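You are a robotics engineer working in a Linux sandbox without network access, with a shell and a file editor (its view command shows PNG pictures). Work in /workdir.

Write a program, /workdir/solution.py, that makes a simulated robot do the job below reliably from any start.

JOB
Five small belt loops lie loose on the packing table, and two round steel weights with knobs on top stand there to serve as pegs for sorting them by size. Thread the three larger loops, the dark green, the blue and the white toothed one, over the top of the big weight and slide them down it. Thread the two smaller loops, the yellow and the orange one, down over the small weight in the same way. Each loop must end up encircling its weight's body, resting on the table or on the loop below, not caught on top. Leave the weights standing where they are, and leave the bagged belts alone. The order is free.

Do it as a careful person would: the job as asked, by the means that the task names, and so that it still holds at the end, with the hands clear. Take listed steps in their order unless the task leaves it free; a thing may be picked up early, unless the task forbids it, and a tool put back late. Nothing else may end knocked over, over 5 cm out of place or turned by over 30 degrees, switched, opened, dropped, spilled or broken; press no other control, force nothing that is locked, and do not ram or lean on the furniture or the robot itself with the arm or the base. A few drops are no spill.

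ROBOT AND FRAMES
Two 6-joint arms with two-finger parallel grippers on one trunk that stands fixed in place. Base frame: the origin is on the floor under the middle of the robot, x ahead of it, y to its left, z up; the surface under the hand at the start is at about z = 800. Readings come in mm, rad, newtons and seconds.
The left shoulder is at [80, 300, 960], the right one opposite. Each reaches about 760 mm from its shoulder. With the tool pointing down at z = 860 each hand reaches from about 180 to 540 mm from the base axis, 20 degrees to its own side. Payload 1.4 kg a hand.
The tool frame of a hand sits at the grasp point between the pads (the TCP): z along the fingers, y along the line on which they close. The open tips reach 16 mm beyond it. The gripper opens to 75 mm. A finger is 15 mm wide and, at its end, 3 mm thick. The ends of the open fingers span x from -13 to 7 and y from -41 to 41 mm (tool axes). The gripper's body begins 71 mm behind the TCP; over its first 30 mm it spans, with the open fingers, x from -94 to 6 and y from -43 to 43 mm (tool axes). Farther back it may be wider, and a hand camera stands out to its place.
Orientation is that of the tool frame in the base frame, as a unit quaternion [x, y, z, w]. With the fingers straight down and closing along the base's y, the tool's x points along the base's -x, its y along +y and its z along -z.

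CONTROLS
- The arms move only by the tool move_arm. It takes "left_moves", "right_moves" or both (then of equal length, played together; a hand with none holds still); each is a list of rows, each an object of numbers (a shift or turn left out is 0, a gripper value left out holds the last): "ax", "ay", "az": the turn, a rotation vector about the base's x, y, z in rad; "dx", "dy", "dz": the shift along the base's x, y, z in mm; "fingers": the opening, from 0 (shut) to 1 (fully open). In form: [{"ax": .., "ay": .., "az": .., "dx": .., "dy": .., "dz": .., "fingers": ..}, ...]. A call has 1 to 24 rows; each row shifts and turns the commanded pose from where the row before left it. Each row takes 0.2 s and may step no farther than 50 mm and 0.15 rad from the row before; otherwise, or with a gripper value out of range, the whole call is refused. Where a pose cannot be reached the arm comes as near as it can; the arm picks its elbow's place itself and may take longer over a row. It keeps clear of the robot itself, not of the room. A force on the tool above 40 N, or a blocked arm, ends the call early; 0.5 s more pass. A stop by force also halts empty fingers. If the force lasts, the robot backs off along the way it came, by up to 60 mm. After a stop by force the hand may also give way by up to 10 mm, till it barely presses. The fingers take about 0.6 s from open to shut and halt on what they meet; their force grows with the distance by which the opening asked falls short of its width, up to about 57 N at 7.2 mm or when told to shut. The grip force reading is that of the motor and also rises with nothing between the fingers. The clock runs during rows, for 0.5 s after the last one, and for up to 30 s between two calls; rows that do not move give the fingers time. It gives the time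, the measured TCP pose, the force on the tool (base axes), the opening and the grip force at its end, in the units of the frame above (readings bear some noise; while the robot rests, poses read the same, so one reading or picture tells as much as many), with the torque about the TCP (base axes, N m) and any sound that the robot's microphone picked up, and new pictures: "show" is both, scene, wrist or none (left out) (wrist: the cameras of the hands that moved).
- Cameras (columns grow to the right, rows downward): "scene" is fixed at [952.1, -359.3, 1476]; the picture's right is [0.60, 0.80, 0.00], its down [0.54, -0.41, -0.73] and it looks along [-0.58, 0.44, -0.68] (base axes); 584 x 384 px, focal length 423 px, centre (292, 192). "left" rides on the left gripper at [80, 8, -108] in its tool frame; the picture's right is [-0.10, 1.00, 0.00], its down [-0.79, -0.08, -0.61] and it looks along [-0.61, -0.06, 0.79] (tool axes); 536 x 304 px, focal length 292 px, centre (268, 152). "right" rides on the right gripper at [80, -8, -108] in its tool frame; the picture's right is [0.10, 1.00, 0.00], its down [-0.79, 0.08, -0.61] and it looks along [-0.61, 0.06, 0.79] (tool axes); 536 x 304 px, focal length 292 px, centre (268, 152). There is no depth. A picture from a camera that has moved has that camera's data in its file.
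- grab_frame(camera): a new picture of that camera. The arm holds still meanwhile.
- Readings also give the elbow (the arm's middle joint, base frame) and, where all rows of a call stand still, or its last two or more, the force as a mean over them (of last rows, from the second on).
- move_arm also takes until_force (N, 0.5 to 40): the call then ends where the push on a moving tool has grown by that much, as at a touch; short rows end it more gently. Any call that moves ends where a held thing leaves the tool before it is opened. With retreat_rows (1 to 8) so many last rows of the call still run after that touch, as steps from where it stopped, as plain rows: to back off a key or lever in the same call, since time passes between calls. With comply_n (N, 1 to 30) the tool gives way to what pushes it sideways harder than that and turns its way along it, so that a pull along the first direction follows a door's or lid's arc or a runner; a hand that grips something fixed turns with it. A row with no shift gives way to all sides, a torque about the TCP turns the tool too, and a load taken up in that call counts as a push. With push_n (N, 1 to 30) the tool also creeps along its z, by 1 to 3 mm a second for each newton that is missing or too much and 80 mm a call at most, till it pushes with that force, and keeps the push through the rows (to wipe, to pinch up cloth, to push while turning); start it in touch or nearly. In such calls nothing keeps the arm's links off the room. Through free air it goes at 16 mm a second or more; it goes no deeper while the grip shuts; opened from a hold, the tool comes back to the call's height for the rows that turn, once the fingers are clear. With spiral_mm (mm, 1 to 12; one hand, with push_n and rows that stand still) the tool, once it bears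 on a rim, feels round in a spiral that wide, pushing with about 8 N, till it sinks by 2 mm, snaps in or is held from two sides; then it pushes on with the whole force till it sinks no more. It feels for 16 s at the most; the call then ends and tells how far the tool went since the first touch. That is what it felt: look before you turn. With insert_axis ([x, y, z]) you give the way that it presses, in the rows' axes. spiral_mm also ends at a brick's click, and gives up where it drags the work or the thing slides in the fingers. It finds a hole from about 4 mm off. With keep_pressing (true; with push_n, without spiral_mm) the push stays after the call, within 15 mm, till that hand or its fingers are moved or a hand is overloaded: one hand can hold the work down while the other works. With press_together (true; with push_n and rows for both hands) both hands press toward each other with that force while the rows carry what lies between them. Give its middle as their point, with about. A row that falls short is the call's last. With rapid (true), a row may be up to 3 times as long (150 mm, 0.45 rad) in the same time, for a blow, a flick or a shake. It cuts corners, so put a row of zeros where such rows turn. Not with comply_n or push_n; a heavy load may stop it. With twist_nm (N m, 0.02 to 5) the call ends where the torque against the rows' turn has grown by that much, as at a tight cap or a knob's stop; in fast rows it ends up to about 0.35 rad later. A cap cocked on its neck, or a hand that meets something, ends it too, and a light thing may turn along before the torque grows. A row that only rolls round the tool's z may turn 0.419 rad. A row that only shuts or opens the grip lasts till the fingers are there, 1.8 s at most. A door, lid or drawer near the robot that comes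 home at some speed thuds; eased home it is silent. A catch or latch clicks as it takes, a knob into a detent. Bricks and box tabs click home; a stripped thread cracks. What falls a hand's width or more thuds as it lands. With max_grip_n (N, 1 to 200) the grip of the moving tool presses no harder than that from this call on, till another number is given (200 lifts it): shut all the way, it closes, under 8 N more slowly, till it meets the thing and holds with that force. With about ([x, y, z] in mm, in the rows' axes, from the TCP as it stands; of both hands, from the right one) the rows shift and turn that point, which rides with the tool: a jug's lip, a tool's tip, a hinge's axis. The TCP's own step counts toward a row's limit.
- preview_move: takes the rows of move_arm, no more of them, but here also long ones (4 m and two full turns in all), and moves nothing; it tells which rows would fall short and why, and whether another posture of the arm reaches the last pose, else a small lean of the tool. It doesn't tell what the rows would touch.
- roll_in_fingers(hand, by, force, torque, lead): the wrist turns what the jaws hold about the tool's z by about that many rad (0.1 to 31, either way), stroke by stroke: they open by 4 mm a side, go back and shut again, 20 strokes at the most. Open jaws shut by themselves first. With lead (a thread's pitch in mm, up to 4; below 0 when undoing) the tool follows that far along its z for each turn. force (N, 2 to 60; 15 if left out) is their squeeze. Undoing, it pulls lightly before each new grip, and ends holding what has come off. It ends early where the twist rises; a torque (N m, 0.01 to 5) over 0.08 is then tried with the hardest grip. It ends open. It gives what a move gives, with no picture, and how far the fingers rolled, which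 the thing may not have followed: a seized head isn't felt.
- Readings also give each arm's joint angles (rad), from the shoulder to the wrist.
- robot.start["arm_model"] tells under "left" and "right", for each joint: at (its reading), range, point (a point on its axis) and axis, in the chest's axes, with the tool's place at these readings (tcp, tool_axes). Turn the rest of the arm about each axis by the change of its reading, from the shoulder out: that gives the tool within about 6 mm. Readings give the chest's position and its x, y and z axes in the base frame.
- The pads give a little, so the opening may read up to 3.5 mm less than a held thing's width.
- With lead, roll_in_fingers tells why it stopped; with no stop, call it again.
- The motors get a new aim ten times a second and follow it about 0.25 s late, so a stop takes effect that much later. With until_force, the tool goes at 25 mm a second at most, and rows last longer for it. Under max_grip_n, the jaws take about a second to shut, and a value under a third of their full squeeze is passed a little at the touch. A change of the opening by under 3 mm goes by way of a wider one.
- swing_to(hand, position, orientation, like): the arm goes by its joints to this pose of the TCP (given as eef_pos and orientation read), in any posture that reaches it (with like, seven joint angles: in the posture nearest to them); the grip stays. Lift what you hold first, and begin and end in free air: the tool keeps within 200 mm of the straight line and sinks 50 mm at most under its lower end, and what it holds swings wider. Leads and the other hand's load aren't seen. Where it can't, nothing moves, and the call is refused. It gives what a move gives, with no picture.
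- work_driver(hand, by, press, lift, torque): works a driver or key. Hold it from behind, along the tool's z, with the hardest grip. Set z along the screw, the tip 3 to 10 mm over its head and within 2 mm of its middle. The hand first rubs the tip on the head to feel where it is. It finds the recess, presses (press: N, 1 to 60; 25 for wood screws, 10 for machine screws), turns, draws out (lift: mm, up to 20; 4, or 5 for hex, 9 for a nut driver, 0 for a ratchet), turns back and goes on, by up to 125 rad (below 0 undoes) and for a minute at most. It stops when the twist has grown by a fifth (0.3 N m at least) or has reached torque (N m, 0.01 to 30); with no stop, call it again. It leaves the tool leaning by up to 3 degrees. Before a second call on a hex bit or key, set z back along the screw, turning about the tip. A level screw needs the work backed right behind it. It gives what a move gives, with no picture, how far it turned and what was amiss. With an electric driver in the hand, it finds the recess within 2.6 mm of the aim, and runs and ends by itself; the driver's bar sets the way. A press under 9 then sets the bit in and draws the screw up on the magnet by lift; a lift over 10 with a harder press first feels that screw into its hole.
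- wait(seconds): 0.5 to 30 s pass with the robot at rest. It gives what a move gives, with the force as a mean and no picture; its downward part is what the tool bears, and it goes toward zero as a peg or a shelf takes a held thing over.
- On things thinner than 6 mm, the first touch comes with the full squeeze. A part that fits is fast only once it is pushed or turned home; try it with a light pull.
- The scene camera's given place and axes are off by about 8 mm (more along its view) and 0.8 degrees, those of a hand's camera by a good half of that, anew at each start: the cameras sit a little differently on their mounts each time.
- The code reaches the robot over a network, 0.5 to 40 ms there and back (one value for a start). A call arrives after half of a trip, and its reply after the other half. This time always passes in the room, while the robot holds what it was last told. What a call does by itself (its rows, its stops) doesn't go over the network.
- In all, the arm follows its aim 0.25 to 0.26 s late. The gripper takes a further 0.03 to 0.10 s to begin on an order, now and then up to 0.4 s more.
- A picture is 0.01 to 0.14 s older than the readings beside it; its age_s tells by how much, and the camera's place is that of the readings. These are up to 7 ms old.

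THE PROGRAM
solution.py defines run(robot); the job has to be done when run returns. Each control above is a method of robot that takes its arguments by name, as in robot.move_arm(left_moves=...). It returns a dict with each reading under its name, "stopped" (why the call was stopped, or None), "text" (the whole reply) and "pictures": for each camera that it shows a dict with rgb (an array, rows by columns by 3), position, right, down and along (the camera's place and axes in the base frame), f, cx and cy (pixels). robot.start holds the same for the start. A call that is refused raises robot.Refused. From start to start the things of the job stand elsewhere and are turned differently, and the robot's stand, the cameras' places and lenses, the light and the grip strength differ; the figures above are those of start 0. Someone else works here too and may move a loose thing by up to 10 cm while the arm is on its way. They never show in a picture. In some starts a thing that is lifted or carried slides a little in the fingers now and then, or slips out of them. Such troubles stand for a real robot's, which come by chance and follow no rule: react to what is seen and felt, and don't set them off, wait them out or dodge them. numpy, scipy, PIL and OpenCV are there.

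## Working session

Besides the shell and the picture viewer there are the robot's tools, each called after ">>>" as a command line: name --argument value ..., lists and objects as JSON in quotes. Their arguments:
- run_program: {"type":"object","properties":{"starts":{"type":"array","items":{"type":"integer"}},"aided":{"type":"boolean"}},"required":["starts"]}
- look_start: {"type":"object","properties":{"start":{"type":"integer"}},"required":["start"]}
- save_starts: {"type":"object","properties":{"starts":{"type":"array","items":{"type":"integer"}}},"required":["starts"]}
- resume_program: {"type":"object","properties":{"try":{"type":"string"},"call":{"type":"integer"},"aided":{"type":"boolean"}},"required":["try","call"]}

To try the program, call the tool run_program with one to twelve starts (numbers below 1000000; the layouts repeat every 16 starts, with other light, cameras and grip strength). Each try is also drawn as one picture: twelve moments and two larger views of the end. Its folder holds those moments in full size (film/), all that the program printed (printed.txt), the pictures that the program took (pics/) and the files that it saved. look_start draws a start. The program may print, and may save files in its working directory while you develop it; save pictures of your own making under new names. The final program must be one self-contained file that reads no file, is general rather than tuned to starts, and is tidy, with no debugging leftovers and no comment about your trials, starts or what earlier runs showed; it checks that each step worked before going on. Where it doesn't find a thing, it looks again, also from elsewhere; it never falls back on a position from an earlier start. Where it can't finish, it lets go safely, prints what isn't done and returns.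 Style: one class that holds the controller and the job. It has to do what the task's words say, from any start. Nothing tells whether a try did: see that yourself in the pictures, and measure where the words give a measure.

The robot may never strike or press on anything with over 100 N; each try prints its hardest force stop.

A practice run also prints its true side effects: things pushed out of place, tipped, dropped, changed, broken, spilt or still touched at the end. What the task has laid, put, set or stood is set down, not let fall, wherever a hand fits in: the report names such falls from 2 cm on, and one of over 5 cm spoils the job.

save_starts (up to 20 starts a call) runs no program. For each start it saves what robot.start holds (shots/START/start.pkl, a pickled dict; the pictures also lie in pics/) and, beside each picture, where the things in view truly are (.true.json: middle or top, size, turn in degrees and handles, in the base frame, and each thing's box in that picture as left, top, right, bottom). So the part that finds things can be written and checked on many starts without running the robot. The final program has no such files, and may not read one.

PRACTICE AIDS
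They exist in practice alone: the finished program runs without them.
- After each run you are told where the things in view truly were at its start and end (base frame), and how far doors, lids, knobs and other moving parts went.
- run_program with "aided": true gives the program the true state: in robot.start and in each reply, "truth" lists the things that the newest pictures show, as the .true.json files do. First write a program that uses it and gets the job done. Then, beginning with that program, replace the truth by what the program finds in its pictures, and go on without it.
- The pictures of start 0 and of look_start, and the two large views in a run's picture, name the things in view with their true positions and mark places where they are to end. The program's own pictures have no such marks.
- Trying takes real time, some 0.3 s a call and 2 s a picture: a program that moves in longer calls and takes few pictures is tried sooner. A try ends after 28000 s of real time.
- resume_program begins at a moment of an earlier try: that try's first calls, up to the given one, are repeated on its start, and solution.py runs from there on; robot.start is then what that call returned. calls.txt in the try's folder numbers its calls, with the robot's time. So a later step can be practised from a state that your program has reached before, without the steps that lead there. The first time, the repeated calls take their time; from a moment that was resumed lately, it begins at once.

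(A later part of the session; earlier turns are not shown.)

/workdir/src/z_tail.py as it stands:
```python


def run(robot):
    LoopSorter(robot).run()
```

View /workdir/runs/022_start0/film.png

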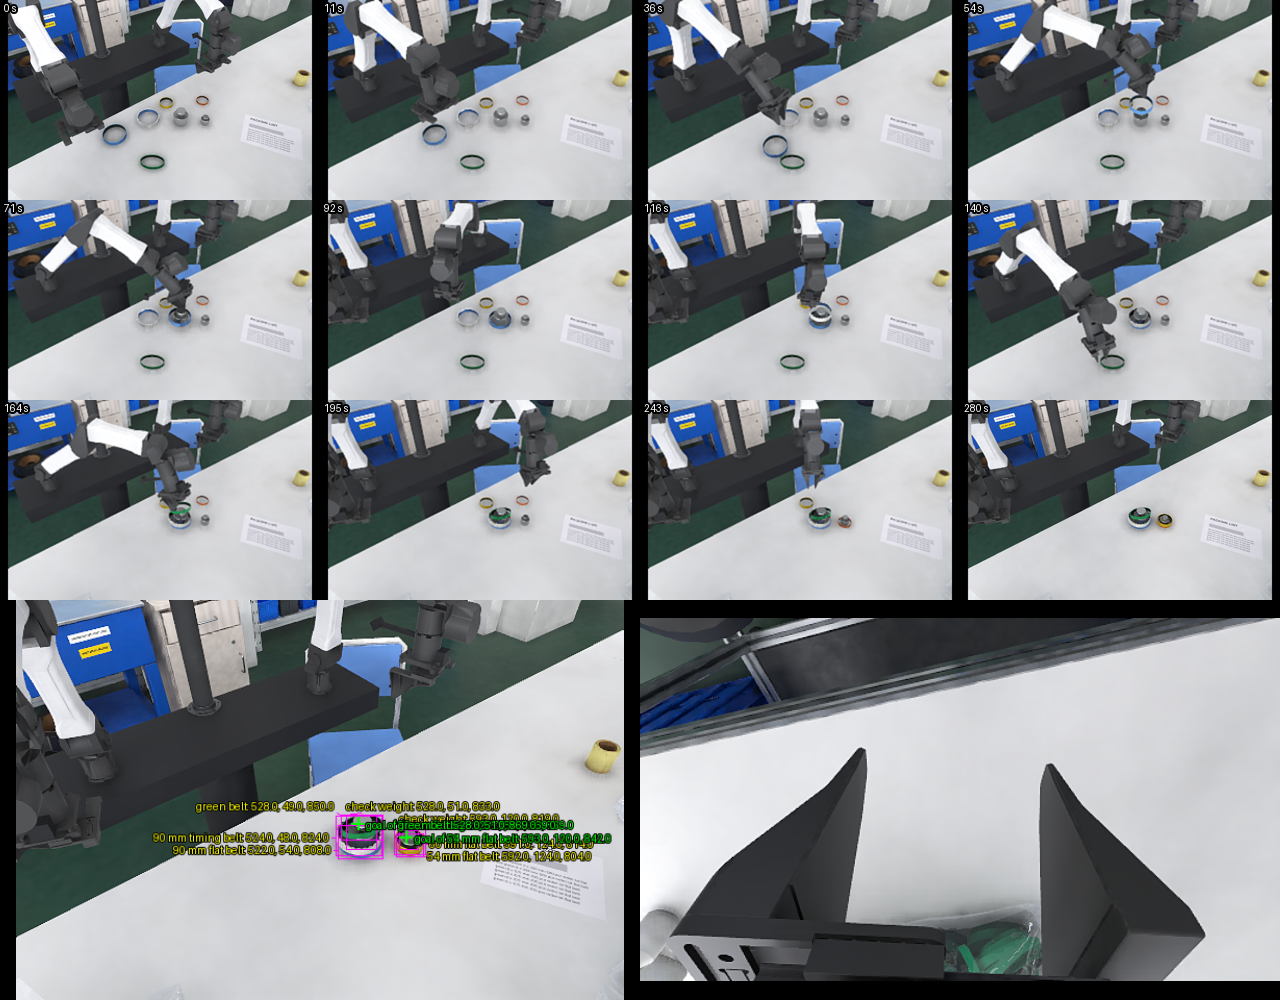

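```bash
cd /workdir; cat dev/build.sh; cat src/a_head.py; cat src/b_vision.py
```

```text
#!/bin/bash
cd /workdir
if [ "$1" = final ]; then cat src/a_head.py src/b_vision.py src/c_arm.py src/d_job.py src/z_tail.py > solution.py
else cat src/a_head.py src/b_vision.py src/c_arm.py src/d_job.py dev/debug.py $1 > solution.py; fi
python3 -m py_compile solution.py && wc -l solution.py
"""Sort five belt loops onto two check weights.

Each loop is pinched by its wall, carried over its weight and lowered under
the hand camera, which sees loop and weight together. Lengths are in mm, poses
are 4 x 4 matrices, and a thing's frame lies in the middle of its underside.
"""
import cv2
import numpy as np
from numpy.linalg import inv, norm
from scipy.spatial.transform import Rotation

TABLE = 800.0
HANDS = {"left": 1, "right": -1}

# Outer half axes, height, wall thickness, hue in degrees, weight; in the order of work.
LOOPS = {
    "blue": dict(axes=(45, 45), height=15.5, wall=2.3, hue=212, weight="big"),
    "white": dict(axes=(45, 45), height=16.0, wall=3.7, hue=215, weight="big"),
    "green": dict(axes=(41.5, 24.7), height=12.6, wall=2.3, hue=140, weight="big"),
    "orange": dict(axes=(27, 27), height=7.6, wall=2.3, hue=22, weight="small"),
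    "yellow": dict(axes=(30, 30), height=11.8, wall=2.3, hue=48, weight="small"),
}
# Radius and height of the rims of a weight: foot, shoulder, neck and knob.
RIMS = np.array([(28.9, 1.5), (28.9, 42.4), (27.3, 44.1), (11.2, 44.6), (11.2, 57.2),
                 (18.7, 57.3), (18.7, 64.3), (17.0, 66.0)])
WEIGHTS = {name: dict(axes=(28.9 * scale,) * 2, height=66 * scale, shoulder=44.1 * scale,
                      knob=18.7 * scale, rims=RIMS * scale)
           for name, scale in (("big", 1.0), ("small", 0.585))}
THINGS = {**LOOPS, **WEIGHTS}

UP = np.array([0.0, 0.0, 1.0])
DOWN = np.diag([-1.0, 1.0, -1.0, 1.0])
TIP = np.array([7.0, 0.0, 16.0])    # the corner of the fingertips that is lowest when the tool leans
PAD = np.array([1.0, 0.0, 12.0])    # the point of the pads that takes a loop's wall
DEPTH = 8.0                         # how far the fingertips reach down the wall
GAPE = 26.0                         # opening with which the fingers straddle a wall
EASE = 5.0                          # by how much they open to let go
OPEN = 75.0
TRAVEL = TABLE + 86                 # height at which the tool and its load pass over everything
LEANS = np.radians([0, 6, 12, 18, 24, 30, 35, 40, 44, 47])
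NEVER = 1000.0                      # cost of what cannot be done

JOINTS = [0, 1, 3, 4, 5, 6]
# How far a joint's command runs ahead of it against friction, turning up and down; a first guess.
LEAD = np.array([[2.5, 13, 8, 5, 4, 4.5], [-2.5, -17, -8, -6, -4, -4.5]]) / 1000


def rigid(shift=(0, 0, 0), turn=(0, 0, 0)):
    """Pose, or stack of poses, from shifts and rotation vectors."""
    shift, turn = np.broadcast_arrays(np.array(shift, float), np.array(turn, float))
    pose = np.tile(np.eye(4), shift.shape[:-1] + (1, 1))
    matrices = Rotation.from_rotvec(np.array(turn).reshape(-1, 3)).as_matrix()
    pose[..., :3, :3] = matrices.reshape(shift.shape + (3,))
    pose[..., :3, 3] = shift
    return pose


def offset(pose, origin):
    """Shift and rotation vector, in base axes, that lead from origin to pose."""
    turn = pose[..., :3, :3] @ origin[..., :3, :3].swapaxes(-1, -2)
    turn = Rotation.from_matrix(turn.reshape(-1, 3, 3)).as_rotvec().reshape(turn.shape[:-1])
    return np.concatenate([pose[..., :3, 3] - origin[..., :3, 3], turn], axis=-1)


def displaced(pose, change):
    """The pose shifted and turned about its own origin: the inverse of offset."""
    change = np.asarray(change, float)
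    result = rigid(turn=change[..., 3:]) @ pose
    result[..., :3, 3] = pose[..., :3, 3] + change[..., :3]
    return result


def apply(pose, points):
    return points @ pose[..., :3, :3].swapaxes(-1, -2) + pose[..., None, :3, 3]


def flat(spot, yaw=0.0, height=0.0):
    """Level pose, or stack of poses, over a spot of the table."""
    shift = np.array(spot, float)[..., [0, 1, 1]] * (1, 1, 0) + np.multiply.outer(TABLE + height, UP)
    return rigid(shift, np.multiply.outer(yaw, UP))


def leaning(lean):
    """Tool poses whose fingers point down and, by these angles, along x."""
    return rigid(turn=np.multiply.outer(lean, (0, -1, 0))) @ DOWN


def heading(pose):
    """The angle of a pose about the vertical; for a tool, the way that it leans."""
    return np.arctan2(-pose[..., 0, 1], pose[..., 1, 1])


def lattice(*coordinates):
    return np.stack(np.meshgrid(*coordinates, indexing="ij"), axis=-1).reshape(-1, len(coordinates))


def ramp(value, low, high):
    return np.clip((value - low) / (high - low), 0, 1)


def sample(image, pixels):
    """Bilinear samples of an image at a two-dimensional array of (column, row) pairs."""
    return cv2.remap(image, pixels.astype(np.float32), None, cv2.INTER_LINEAR)


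class Setback(Exception):
    """A step did not work out; the message tells how."""


class LoopSorter:
    """The controller of both arms and the job."""

    def __init__(self, robot):
        self.robot, self.start, self.reading = robot, robot.start, robot.start
        self.random = np.random.default_rng(0)
        self.command = {hand: self.measured(hand) for hand in HANDS}
        self.lead = {hand: LEAD.copy() for hand in HANDS}
        self.fix = {hand: np.zeros(6) for hand in HANDS}    # from the tool as read to the tool as seen
        self.doubt = dict.fromkeys(HANDS, 16.0)             # how far off that still may be
        self.parked = set()
        self.place = {}                                     # pose of each thing that has been found
        self.threaded = []
        self.held = None                                    # name of the loop in the fingers
        self.holder = None
        self.grasp = None                                   # its pose in the tool's frame
        self.moves = dict.fromkeys(LOOPS, 0)                # how often each loop was set aside
        self.setbacks = dict.fromkeys(LOOPS, 0)

    # ---------------------------------------------------------------- shapes

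    @staticmethod
    def distance(name, points):
        """Rough signed distance from points, in a thing's frame, to that thing."""
        thing = THINGS[name]
        x, y, z = np.moveaxis(points, -1, 0)
        if name in WEIGHTS:
            beside = np.hypot(x, y) - np.interp(z, thing["rims"][:, 1], thing["rims"][:, 0])
            over_body = np.maximum(np.hypot(x, y) - thing["axes"][0], z - thing["shoulder"])
            beside = np.where(z > thing["shoulder"], np.minimum(beside, over_body), beside)
        else:
            a, b = thing["axes"]
            scale = np.hypot(x / a, y / b) + 1e-9
            outside = (scale - 1) * scale / (np.hypot(x / a ** 2, y / b ** 2) + 1e-9 / b)
            beside = np.maximum(outside, -outside - thing["wall"])
        return np.maximum(beside, np.maximum(z - thing["height"], -z))

    @staticmethod
    def thickness(up):
        """Thickness of a finger at this distance from its end."""
        return 3 + 0.4 * up + 0.3 * np.maximum(up - 20, 0)

    def hull(self, opening, whole=True):
        """Points on the fingers and, if whole, on the gripper's body and camera; tool frame."""
        up, along, side, depth = lattice(np.arange(0, 70, 4.0), np.linspace(0, 1, 5), (-1, 1), (0, 1)).T
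        fingers = np.c_[TIP[0] - along * (15 + 0.8 * up),
                        side * (opening / 2 + depth * self.thickness(up)), TIP[2] - up]
        body = lattice(np.linspace(-94, 6, 4), np.linspace(-45, 45, 4), (-71, -105, -140))
        camera = lattice((35, 65, 98), (-28, 0, 28), (-100, -125))
        return np.r_[fingers, body, camera] if whole else fingers

    @staticmethod
    def rim(name, inset=0.0):
        """Points round a loop's underside, in its frame."""
        angle = np.radians(np.arange(0, 360, 10))
        return np.c_[np.c_[np.cos(angle), np.sin(angle)] * np.subtract(LOOPS[name]["axes"], inset), 0 * angle]

    @staticmethod
    def contour(name, eye):
        """Edge points of a thing seen from eye, in its frame.

        Rows hold the point, a point farther along the edge, a point on the edge's coloured
        side, and the cue that marks this side: 0 none, 1 the hue, 2 the hue or the dark lining.
        """
        thing = THINGS[name]
        a, b = thing["axes"]

        def at(angle, inset, z):
            return np.c_[(a - inset) * np.cos(angle), (b - inset) * np.sin(angle), z + 0 * angle]

        if name in WEIGHTS:
            rims = [(a - r, z, 0, 0, (0, 0)) for r, z in thing["rims"]]
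            flank, flank_cue = thing["rims"][1, 1], 0
        else:
            flank, wall = thing["height"], thing["wall"]
            if name == "white":
                inset, cues, flank_cue = wall, [(0, -1), (-1, 0), (0, 1), (-1, 1)], 0
            else:
                inset, cues, flank_cue = wall / 2, [(1, -1), (-1, 2), (1, -1), (-1, 2)], 1
            rims = [(d, z, inset, abs(z - 1.2), cue) for (d, z), cue in
                    zip([(0, 0), (0, flank), (wall, flank), (wall, 0)], cues)]
        rows = []
        for inset, z, marked_inset, marked_z, (near_cue, far_cue) in rims:
            count = int(np.clip(60 * (a - inset) / a, 24, 60))
            angle = (np.arange(count) + 0.5) * 2 * np.pi / count
            point, ahead = at(angle, inset, z), at(angle + 0.02, inset, z)
            cue = np.where(np.cross(ahead - point, eye - point)[:, 2] < 0, near_cue, far_cue)
            rows.append(np.c_[point, ahead, at(angle, marked_inset, marked_z), cue][cue >= 0])
        half = np.arccos(min(1, 1 / np.hypot(eye[0] / a, eye[1] / b)))
        z = np.linspace(0.15, 0.85, max(2, int(8 * flank / a))) * flank
        for side in (-half, half):
            angle = np.arctan2(eye[1] / b, eye[0] / a) + side + 0 * z
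            rows.append(np.c_[at(angle, 0, z), at(angle, 0, z + 1), at(angle, 1, z), flank_cue + 0 * z])
        return np.vstack(rows)

    # ---------------------------------------------------------------- seeing

    def view(self, picture, hand=None):
        """A picture in the table's white, with the best known pose of its camera."""
        rgb = picture["rgb"].astype(np.float32)
        grey = rgb.mean(axis=2)
        plain = (np.ptp(rgb, axis=2) < 0.2 * (grey + 20)) & (grey >= np.percentile(grey, 55))
        image = cv2.GaussianBlur(rgb / np.median(rgb[plain], axis=0), (0, 0), 0.7)
        pose = rigid(picture["position"])
        axes = np.c_[picture["right"], picture["down"], picture["along"]]
        pose[:3, :3] = Rotation.from_matrix(axes).as_matrix()
        view = dict(image=image, hsv=cv2.cvtColor(image, cv2.COLOR_RGB2HSV), pose=pose, hand=hand,
                    f=picture["f"], centre=np.array([picture["cx"], picture["cy"]]) - 0.5,
                    near=pose[2, 3] < TABLE + 300)
        if hand:
            view["tool"] = self.tool(hand)
            view["pose"] = view["tool"] @ inv(self.measured(hand)) @ pose
        return view

    @staticmethod
    def project(view, points):
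        local = apply(inv(view["pose"]), points)
        return view["f"] * local[..., :2] / np.maximum(local[..., 2:], 1) + view["centre"]

    @staticmethod
    def cues(view, name):
        """Two maps: where the picture has the thing's hue, and where that or a dark lining."""
        if name not in view:
            hue, saturation, value = cv2.split(view["hsv"])
            tint = 0 * hue
            if name in LOOPS:
                away = np.abs((hue - LOOPS[name]["hue"] + 180) % 360 - 180)
                pale = 0.15 if view["near"] else 0.07
                tint = ramp(saturation, pale, 2.3 * pale) * ramp(value, 0.1, 0.2) * ramp(away, 24, 12)
            view[name] = np.dstack([tint, np.maximum(tint, ramp(value, 0.42, 0.25))])
        return view[name]

    def outline(self, view, name, pose, occlusion=True):
        """Visible edge points of a thing: base points, pixels, outward normals and cues."""
        eye = view["pose"][:3, 3]
        rows = self.contour(name, apply(inv(pose), eye[None])[0])
        points, ahead, marked = (apply(pose, rows[:, i:i + 3]) for i in (0, 3, 6))
        pixels = self.project(view, points)
        normals = (self.project(view, ahead) - pixels)[:, ::-1] * (1, -1)
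        normals /= norm(normals, axis=1, keepdims=True) + 1e-9
        normals[((self.project(view, marked) - pixels) * normals).sum(axis=1) > 0] *= -1
        toward = (eye - points) / norm(eye - points, axis=1, keepdims=True)
        rays = points[:, None] + toward[:, None] * np.arange(1.5, 110, 0.9)[:, None]
        seen = self.distance(name, apply(inv(pose), rays)).min(axis=1) > -0.3
        if occlusion:
            size = view["image"].shape[1::-1]
            seen &= ((pixels > 4) & (pixels < np.subtract(size, 5))).all(axis=1)
            rays = points[:, None] + toward[:, None] * np.arange(1.5, 190, 2)[:, None]
            for other, place in self.place.items():
                if other != name and norm(rays[:, ::4] - place[:3, 3], axis=2).min() < 75:
                    seen &= self.distance(other, apply(inv(place), rays)).min(axis=1) > 0.6
        if occlusion and view["hand"]:
            rays = eye - toward[:, None] * np.minimum(
                np.arange(30, 160, 2.0), norm(eye - points, axis=1)[:, None])[..., None]
            x, y, z = np.moveaxis(apply(inv(view["tool"]), rays), -1, 0)
            up, out = TIP[2] + 3 - z, np.abs(y) - self.opening(view["hand"]) / 2
            finger = (out > -3) & (out < self.thickness(up) + 2) | (up > 80)
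            seen &= ~(finger & (up > 0) & (x < TIP[0] + 3) & (x > -8 - up)).any(axis=1)
        return points[seen], pixels[seen], normals[seen], rows[seen, 9].astype(int)

    def edges(self, view, name, pixels, normals, cue, reach):
        """For each outline point, the offset to the fitting edge within reach, and its weight."""
        steps = np.arange(-reach - 2.5, reach + 2.6, 0.5)
        lines = pixels[:, None] + normals[:, None] * steps[:, None]
        across = 1.5 * (normals[:, ::-1] * (1, -1))[:, None]
        colour, mark = (sum(sample(image, lines + side * across) for side in (-1, 0, 1)) / 3
                        for image in (view["image"], self.cues(view, name)))
        each, steps = np.arange(len(pixels)), steps[5:-5]
        mark = mark[each, :, np.maximum(cue - 1, 0)]
        rise = np.maximum(mark[:, :-10], mark[:, 3:-7]) - mark[:, 10:]
        gate = np.where(cue[:, None] > 0, ramp(rise, 0.15, 0.65), 1)
        trend = colour[:, 8:] - colour[:, :-8]
        trend /= np.sqrt(3) * norm(trend, axis=2, keepdims=True) + 1e-6
        slope = np.maximum(((colour[:, 5:-3] - colour[:, 3:-5]) * trend).sum(axis=2), 0)
        before, middle, after = slope[:, :-2], slope[:, 1:-1], slope[:, 2:]
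        strength = np.where(cue[:, None] > 0, middle, np.sqrt(np.minimum(middle, 0.08)))
        merit = gate * strength * (middle > before) * (middle >= after) * np.exp(-(steps / reach) ** 2)
        best = each, merit.argmax(axis=1)
        bend = np.minimum(before[best] - 2 * middle[best] + after[best], -1e-9)
        shift = steps[best[1]] + np.clip(0.25 * (before[best] - after[best]) / bend, -0.5, 0.5)
        weight = np.where(cue > 0, ramp(middle[best], 0.015, 0.055), ramp(middle[best], 0.005, 0.02))
        return shift, weight * gate[best] * (merit[best] > 0)

    def refine(self, view, name, pose, prior, spread, reaches):
        """Pull a thing's outline onto the edges; gives the pose and the share that fits."""
        for reach in reaches:
            points, pixels, normals, cue = self.outline(view, name, pose)
            if len(points) < 30:
                return pose, 0.0
            shift, weight = self.edges(view, name, pixels, normals, cue, reach)
            trust = weight * np.where(cue > 0, 1, 0.6 * (reach < 6))
            pull = np.stack([((self.project(view, points + 0.1 * axis) - pixels) * normals).sum(axis=1)
                             for axis in np.eye(3)], axis=1) / 0.1
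            jacobian = np.c_[pull, np.cross(points - pose[:3, 3], pull)]
            change = np.zeros(6)
            for _ in range(8):
                rest = shift - jacobian @ change
                weighted = jacobian.T * trust / (1 + (rest / (0.4 * reach)) ** 2)
                change = np.linalg.solve(weighted @ jacobian + np.diag(spread ** -2),
                                         weighted @ shift - offset(pose, prior) / spread ** 2)
            pose = displaced(pose, change)
        slack = np.where((name == "white") & (cue > 0), 2.0, 1.2)
        return pose, float((weight * np.exp(-(rest / slack) ** 2)).sum() / (len(points) + 10))

    def search(self, view, name, prior, spread):
        """The few shifts of the prior pose at which the outline runs best along edges."""
        points, _, normals, cue = self.outline(view, name, prior, occlusion=False)
        pixel = norm(prior[:3, 3] - view["pose"][:3, 3]) / view["f"]
        tint, lined = cv2.split(self.cues(view, name))
        if name in LOOPS:
            points, normals = points[cue > 0], normals[cue > 0]
            blur = float(np.clip(1.5 / pixel, 1, 3))
            nearby = cv2.dilate(tint, np.ones((int(20 / pixel) + 1,) * 2))
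            field = cv2.GaussianBlur(tint if name == "white" else lined * nearby, (0, 0), blur)
        else:
            field = view["image"].mean(axis=2)
        slopes = np.dstack([cv2.Sobel(field, -1, 1, 0), cv2.Sobel(field, -1, 0, 1)]) / 8
        if name in WEIGHTS:
            foreign = np.maximum(lined, ramp(view["hsv"][..., 1], 0.2, 0.35))
            slopes *= 1 - cv2.dilate(foreign, np.ones((5, 5)))[..., None]
        shifts = self.random.standard_normal((6000, 3)) * spread[:3]
        slopes = sample(slopes, self.project(view, points + shifts[:, None]))
        along = (slopes * normals).sum(axis=2)
        if name in LOOPS:
            score = np.clip(-5 * blur * along, 0, 1).mean(axis=1)
        else:
            score = (along ** 2 / ((slopes ** 2).sum(axis=2) + 0.008 ** 2)).mean(axis=1)
        score -= 0.005 * ((shifts / spread[:3]) ** 2).sum(axis=1)
        centres, found = self.project(view, prior[:3, 3] + shifts), []
        for _ in range(3):
            best = score.argmax()
            found.append(rigid(shifts[best]) @ prior)
            score[norm(centres - centres[best], axis=1) < 4] = -np.inf
        return found

    def match(self, view, name, prior, spread):
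        """Best pose of a thing near the prior one, and the share of its outline that fits."""
        spread = np.array(spread, float)
        pixel = norm(prior[:3, 3] - view["pose"][:3, 3]) / view["f"]
        reaches = (3, 2, 2, 1.5) if name in WEIGHTS or pixel > 1.2 else (12, 8, 5, 3, 2, 1.5)
        fits = [self.refine(view, name, pose, prior, spread, reaches)
                for pose in [prior] + self.search(view, name, prior, spread)]
        return max(fits, key=lambda fit: fit[1] - 0.003 * norm(offset(fit[0], prior) / spread) ** 2)

    def bare(self, view):
        """Map of where the picture shows nothing but table."""
        _, saturation, value = cv2.split(view["hsv"])
        return ramp(saturation, 0.25, 0.12) * ramp(value, 0.45, 0.65)

    def taken(self, name, spots):
        """Whether another thing, which could pass for this one, is known to be at these spots."""
        alike = [other for other in self.place if other not in (name, self.held, *self.threaded)
                 and (name in WEIGHTS or {name, other} == {"white", "blue"})]
        return sum(norm(spots[..., :2] - self.place[other][:2, 3], axis=-1)
                   < THINGS[other]["axes"][0] + 10 for other in alike) > np.zeros(spots.shape[:-1])

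    def discover(self, view, name):
        """Look for a thing all over the table and note its place; tells whether it was found."""
        thing, cell = THINGS[name], 4.0
        grid = np.stack(np.meshgrid(np.arange(180, 880, cell), np.arange(-560, 560, cell),
                                    [TABLE + thing["height"] / 2]), axis=-1)[:, :, 0]
        pixels = self.project(view, grid)
        bare = sample(self.bare(view), pixels)
        if name in LOOPS:
            likeness = sample(self.cues(view, name), pixels)[..., 0]
        else:
            _, saturation, value = cv2.split(sample(view["hsv"], pixels))
            level = cv2.morphologyEx(value, cv2.MORPH_CLOSE, np.ones((35, 35)))
            likeness = ramp(value / (level + 1e-3), 0.92, 0.7) * ramp(value, 0.25, 0.4)
            likeness *= ramp(saturation, 0.25, 0.12)
        size = thing["axes"][0] / cell
        inside = sample(np.ones_like(view["hsv"][..., 0]), pixels)
        around = (cv2.GaussianBlur(bare, (0, 0), size + 4)
                  / (cv2.GaussianBlur(inside, (0, 0), size + 4) + 1e-3))
        score = cv2.GaussianBlur(likeness, (0, 0), 0.8 * size) * ramp(around, 0.5, 0.8)
        score[self.taken(name, grid)] = 0
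        loose = (8, 0.04) if view["hand"] else (4, 0.01)
        best, floor = (None, 0.0), max(0.01, 0.25 * score.max())
        while score.max() > floor and best[1] < 0.6:
            spot = grid.reshape(-1, 3)[score.argmax()]
            score[norm(grid - spot, axis=-1) < thing["axes"][0] + 20] = 0
            for yaw in np.arange(0, np.pi, np.pi / 6) if name == "green" else [0]:
                prior = rigid([*spot[:2], TABLE], [0, 0, yaw])
                spread = [14, 14, loose[0], loose[1], loose[1], 0.3 if name == "green" else 1e-3]
                fit = self.match(view, name, prior, spread)
                if fit[1] > best[1] and not self.taken(name, fit[0][:3, 3]):
                    best = fit
        if best[1] > 0.45:
            self.place[name] = flat(best[0][:3, 3], heading(best[0]))
        return best[1] > 0.45
```

```bash
cd /workdir; cat src/c_arm.py; cat dev/debug.py; cat src/z_tail.py
```

```text
    # ---------------------------------------------------------------- arms

    def measured(self, hand):
        turn = Rotation.from_quat(self.reading[hand + "_orientation"]).as_rotvec()
        return rigid(self.reading[hand + "_eef_pos"], turn)

    def tool(self, hand):
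        return displaced(self.measured(hand), self.fix[hand])

    def opening(self, hand):
        return self.reading[hand + "_opening"]

    def forward(self, hand, angles):
        """Tool poses and Jacobians for rows of joint angles."""
        model = self.start["arm_model"][hand]
        pose, lines = rigid(np.tile(self.start["chest position"], (len(angles), 1))), []
        for joint, angle in zip(JOINTS, angles.T):
            point, axis = np.array(model["point"][joint]), np.array(model["axis"][joint])
            pose = pose @ rigid(point, np.outer(angle - model["at"][joint], axis / norm(axis)))
            lines.append((pose[:, :3, 3], pose[:, :3, :3] @ axis))
            pose = pose @ rigid(-point)
        pose = pose @ rigid(model["tcp"], Rotation.from_matrix(model["tool_axes"]).inv().as_rotvec())
        return pose, np.dstack([np.c_[np.cross(axis, pose[:, :3, 3] - point), axis] for point, axis in lines])

    def solve(self, hand, poses, margin=0.06):
        """Joint angles for a stack of poses as read, and by how much these are missed."""
        model, scale = self.start["arm_model"][hand], np.array([1, 1, 1, 80, 80, 80])
        low, high = (np.array(model["range"])[JOINTS] + (margin, -margin)).T
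        low[2] += 0.35 + 2 * margin
        angles = np.tile(np.array(model["at"])[JOINTS], (len(poses), 1))
        for _ in range(40):
            reached, jacobian = self.forward(hand, angles)
            error, jacobian = offset(poses, reached) * scale, jacobian * scale[:, None]
            beyond = angles - np.clip(angles, low, high)
            wall = 1e6 * (beyond != 0)
            damping = (30 + 30 * norm(error, axis=1)[:, None] + wall)[:, None] * np.eye(6)
            pull = np.einsum("nij,ni->nj", jacobian, error) - wall * beyond
            step = np.linalg.solve(jacobian.swapaxes(1, 2) @ jacobian + damping, pull[..., None])[..., 0]
            angles += step / np.maximum(1, 3 * norm(step, axis=1))[:, None]
            if np.abs(step).max() < 1e-5:
                break
        return angles, norm(offset(poses, self.forward(hand, angles)[0]) * scale, axis=1)

    def bearing(self, hand, spot):
        """Direction from the arm's first joint to a spot."""
        base = np.add(self.start["arm_model"][hand]["point"][0], self.start["chest position"])
        return np.arctan2(spot[..., 1] - base[1], spot[..., 0] - base[0])

    def play(self, hand, rows, **options):
        """Send rows to one arm, and notice when they were cut short or the load is gone."""
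        for first in range(0, len(rows), 24):
            self.reading = self.robot.move_arm(**{hand + "_moves": rows[first:first + 24]}, **options)
            if self.reading["stopped"]:
                self.command[hand] = self.measured(hand)
            if hand == self.holder:
                self.place[self.held] = self.tool(hand) @ self.grasp
                if self.opening(hand) < 0.4:
                    name, self.held, self.holder = self.held, None, None
                    del self.place[name]
                    raise Setback(f"the {name} loop is no longer in the fingers")
            if self.reading["stopped"]:
                raise Setback(self.reading["stopped"])

    def grip(self, hand, opening):
        self.play(hand, [{"fingers": min(1.0, opening / OPEN)}, {"dx": 0.0}])

    def move(self, hand, goal, step=30.0, opening=None, touching=False):
        """Take the tool straight to a pose, leading each joint by its friction.

        Gives the shift that is still missing. Moves that touch nothing teach the leads.
        """
        start = self.measured(hand)
        change = offset(displaced(goal, -self.fix[hand]), start)
        count = int(max(norm(change[:3]), 350 * norm(change[3:])) / step) + 1
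        path = self.solve(hand, displaced(start, np.outer(np.linspace(0, 1, count + 1), change)), 0.05)[0]
        path[0], commanded = self.solve(hand, np.array([start, self.command[hand]]), -0.1)[0]
        leads, ways = [np.clip(commanded - path[0], *self.lead[hand][::-1])], np.zeros(6)
        for turn in np.diff(path, axis=0):
            ways = np.where(np.abs(turn) > 5e-4 / count, np.sign(turn), ways)
            leads.append(np.select([ways > 0, ways < 0], self.lead[hand], leads[-1]))
        rows = []
        for aim in self.forward(hand, (path + leads)[1:])[0]:
            row = offset(aim, self.command[hand])
            parts = int(max(norm(row[:3]) / 48, norm(row[3:]) / 0.14)) + 1
            rows += [dict(zip(("dx", "dy", "dz", "ax", "ay", "az"), map(float, row / parts)))] * parts
            self.command[hand] = aim
        if opening is not None:
            rows[0] = dict(rows[0], fingers=min(1.0, opening / OPEN))
        self.parked.discard(hand)
        self.doubt[hand] = np.hypot(self.doubt[hand], 0.02 * norm(change[:3]) + 5 * norm(change[3:]))
        self.play(hand, rows + [{"dx": 0.0}])
        if not touching:
            short = path[-1] - self.solve(hand, self.measured(hand)[None], -0.1)[0][0]
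            taught = self.lead[hand] + 0.2 * short * np.array([ways > 0, ways < 0])
            self.lead[hand] = np.clip(taught, LEAD - 0.02, LEAD + 0.02)
        return goal[:3, 3] - self.tool(hand)[:3, 3]

    def settle(self, hand, goal, sideways, vertical=3.5):
        """Correct the tool's place until it is that near to a pose."""
        for _ in range(8):
            missing = (goal - self.tool(hand))[:3, 3]
            if norm(missing[:2]) < sideways and abs(missing[2]) < vertical:
                return
            self.move(hand, goal, step=8.0)

    def raised(self, hand, pose):
        """The tool's pose, lifted where need be so that it and its load are at travel height."""
        points = self.hull(OPEN)
        if hand == self.holder:
            points = np.r_[points, apply(self.grasp, self.rim(self.held))]
        return rigid(UP * max(0.0, TRAVEL - apply(pose, points)[:, 2].min())) @ pose

    def rise(self, hand):
        pose = self.tool(hand)
        if self.raised(hand, pose)[2, 3] > pose[2, 3] + 6:
            self.move(hand, self.raised(hand, pose), step=12.0)

    def travel(self, hand, goal, opening=None):
        """Go over everything to a pose, or to the travel height above it."""
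        for other in HANDS:
            if other != hand:
                self.park(other)
        self.rise(hand)
        if norm(self.move(hand, self.raised(hand, goal), opening=opening)) > 40:
            raise Setback(f"the {hand} hand did not get where it was sent")

    def park(self, hand):
        """Take a hand out of the other's way and out of the scene camera's view of the table."""
        if hand not in self.parked:
            side = HANDS[hand]
            self.rise(hand)
            self.move(hand, flat((300, 380 * side), 0.3 * side, 150) @ DOWN)
            self.parked.add(hand)


import pickle, time, os, traceback
np.set_printoptions(precision=1, suppress=True, linewidth=200)
NAMES={'90 mm flat belt':'blue','90 mm timing belt':'white','green belt':'green','60 mm flat belt':'yellow','54 mm flat belt':'orange'}
def tkey(t):
    if t['name']=='check weight': return 'big' if t['size'][0]>50 else 'small'
    return NAMES.get(t['name'])
class Dev(LoopSorter):
    def __init__(s, robot):
        s.f=open('trace.txt','w'); s.truth={}; s.nv=0; s.views=[]; s.calls=0; s.t0=time.time()
        super().__init__(robot)
    def say(s,*a): print('%3d %5.1f'%(s.calls,s.reading['time']),*a,file=s.f,flush=True)
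    def play(s,hand,rows,**o):
        s.calls+=(len(rows)+23)//24
        try: super().play(hand,rows,**o)
        finally:
            if o.get('show'): s.note(s.reading)
    def note(s,r):
        for t in r.get('truth') or []:
            k=tkey(t)
            if k:
                old=s.truth.get(k)
                if old and k!=s.held and norm(np.subtract(old['centre'],t['centre']))>1.9: s.say('   TRUTH',k,old['centre'],'->',t['centre'],'tilt',t['tilt'])
                s.truth[k]=t
    def scene(s):
        s.calls+=1; r=s.robot.grab_frame(camera='scene'); s.note(r); return s.view(r['pictures']['scene'])
    def view(s,pic,hand=None):
        v=super().view(pic,hand); s.nv+=1; v['n']=s.nv; v['rgb']=pic['rgb']; v['fits']={}
        s.views.append(dict(n=s.nv,pic={k:pic[k] for k in ('rgb','position','right','down','along','f','cx','cy')},hand=hand,measured=hand and s.measured(hand),fix=hand and s.fix[hand].copy(),
            opening=hand and s.opening(hand),place=dict(s.place),truth=dict(s.truth),held=s.held,threaded=list(s.threaded),matches=[]))
        return v
    def match(s,view,name,prior,spread):
        pose,share=super().match(view,name,prior,spread)
        s.views[view['n']-1]['matches'].append(dict(name=name,prior=prior,spread=np.array(spread,float),pose=pose,share=share,cam=view['pose'].copy(),tool=view.get('tool'),place=dict(s.place)))
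        if not getattr(s,'quiet',0):
            o=offset(pose,prior); s.say('   match v%d'%view['n'],name,'%.2f'%share,o[:3],np.degrees(o[3:]),'n',len(s.outline(view,name,pose)[0]),'sp %.1f'%spread[0])
        return pose,share
    def discover(s,view,name,*a,**k):
        s.quiet=1; r=super().discover(view,name,*a,**k); s.quiet=0
        s.say('discover v%d'%view['n'],view['hand'],name,r and s.place[name][:3,3],s.truth.get(name,{}).get('centre')); return r
    def follow(s,view,name,slack):
        r=super().follow(view,name,slack); h=view['hand']
        if r and s.held and name in s.truth and s.held in s.truth and name in WEIGHTS:
            mid=lambda k:apply(s.place[k],np.array([[0,0,THINGS[k]['height']/2]]))[0]
            s.say('   rel seen',mid(s.held)-mid(name),'true',np.subtract(s.truth[s.held]['centre'],s.truth[name]['centre']),'tilt %.1f'%np.degrees(np.arccos(min(1,s.place[s.held][2,2]))),s.truth[s.held]['tilt'],'fix',s.fix[h][:3],np.degrees(s.fix[h][3:]))
        elif r: s.say('   fix',s.fix[h][:3],np.degrees(s.fix[h][3:]))
        return r
    def move(s,hand,goal,step=30.0,opening=None,touching=False):
        m=super().move(hand,goal,step,opening,touching)
        s.say('move',hand[0],goal[:3,3],'lean %.0f'%np.degrees(np.arccos(min(1,-goal[2,2]))),'hd %.0f'%np.degrees(heading(goal)),'miss',m,'rot %.1f'%np.degrees(norm(offset(goal,s.tool(hand))[3:])),'F',s.reading[hand+'_wrist_force'],'op',s.opening(hand),'T' if touching else '')
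        return m
    def grip(s,hand,opening):
        super().grip(hand,opening); s.say('grip %.1f'%opening,'->',s.opening(hand))
    def choose(s,name,spot=None):
        r=super().choose(name,spot); p=r[1]
        s.say('CHOOSE',name,spot,r[0],'lean %.0f'%np.degrees(np.arccos(min(1,-p[2,2]))),'nu %.0f'%np.degrees(np.arccos(abs(p[0,1]))),'excess %.0f'%r[2]); return r
    def descent(s,hand):
        r=super().descent(hand); s.say('DESCENT',s.held,*[p[:3,3] for p in r]); return r
    def finish(s):
        s.say('end real %.0f'%(time.time()-s.t0), 'leads', {h:(1000*l).round().tolist() for h,l in s.lead.items()})
        pickle.dump(s.views,open('views.pkl','wb'))
def run(robot):
    d=Dev(robot)
    _i=Setback.__init__
    def init(e,*a): Exception.__init__(e,*a); d.say('SETBACK',*a)
    Setback.__init__=init
    try: (globals().get('experiment') or Dev.run)(d)
    finally: d.finish()


def run(robot):
    LoopSorter(robot).run()
```

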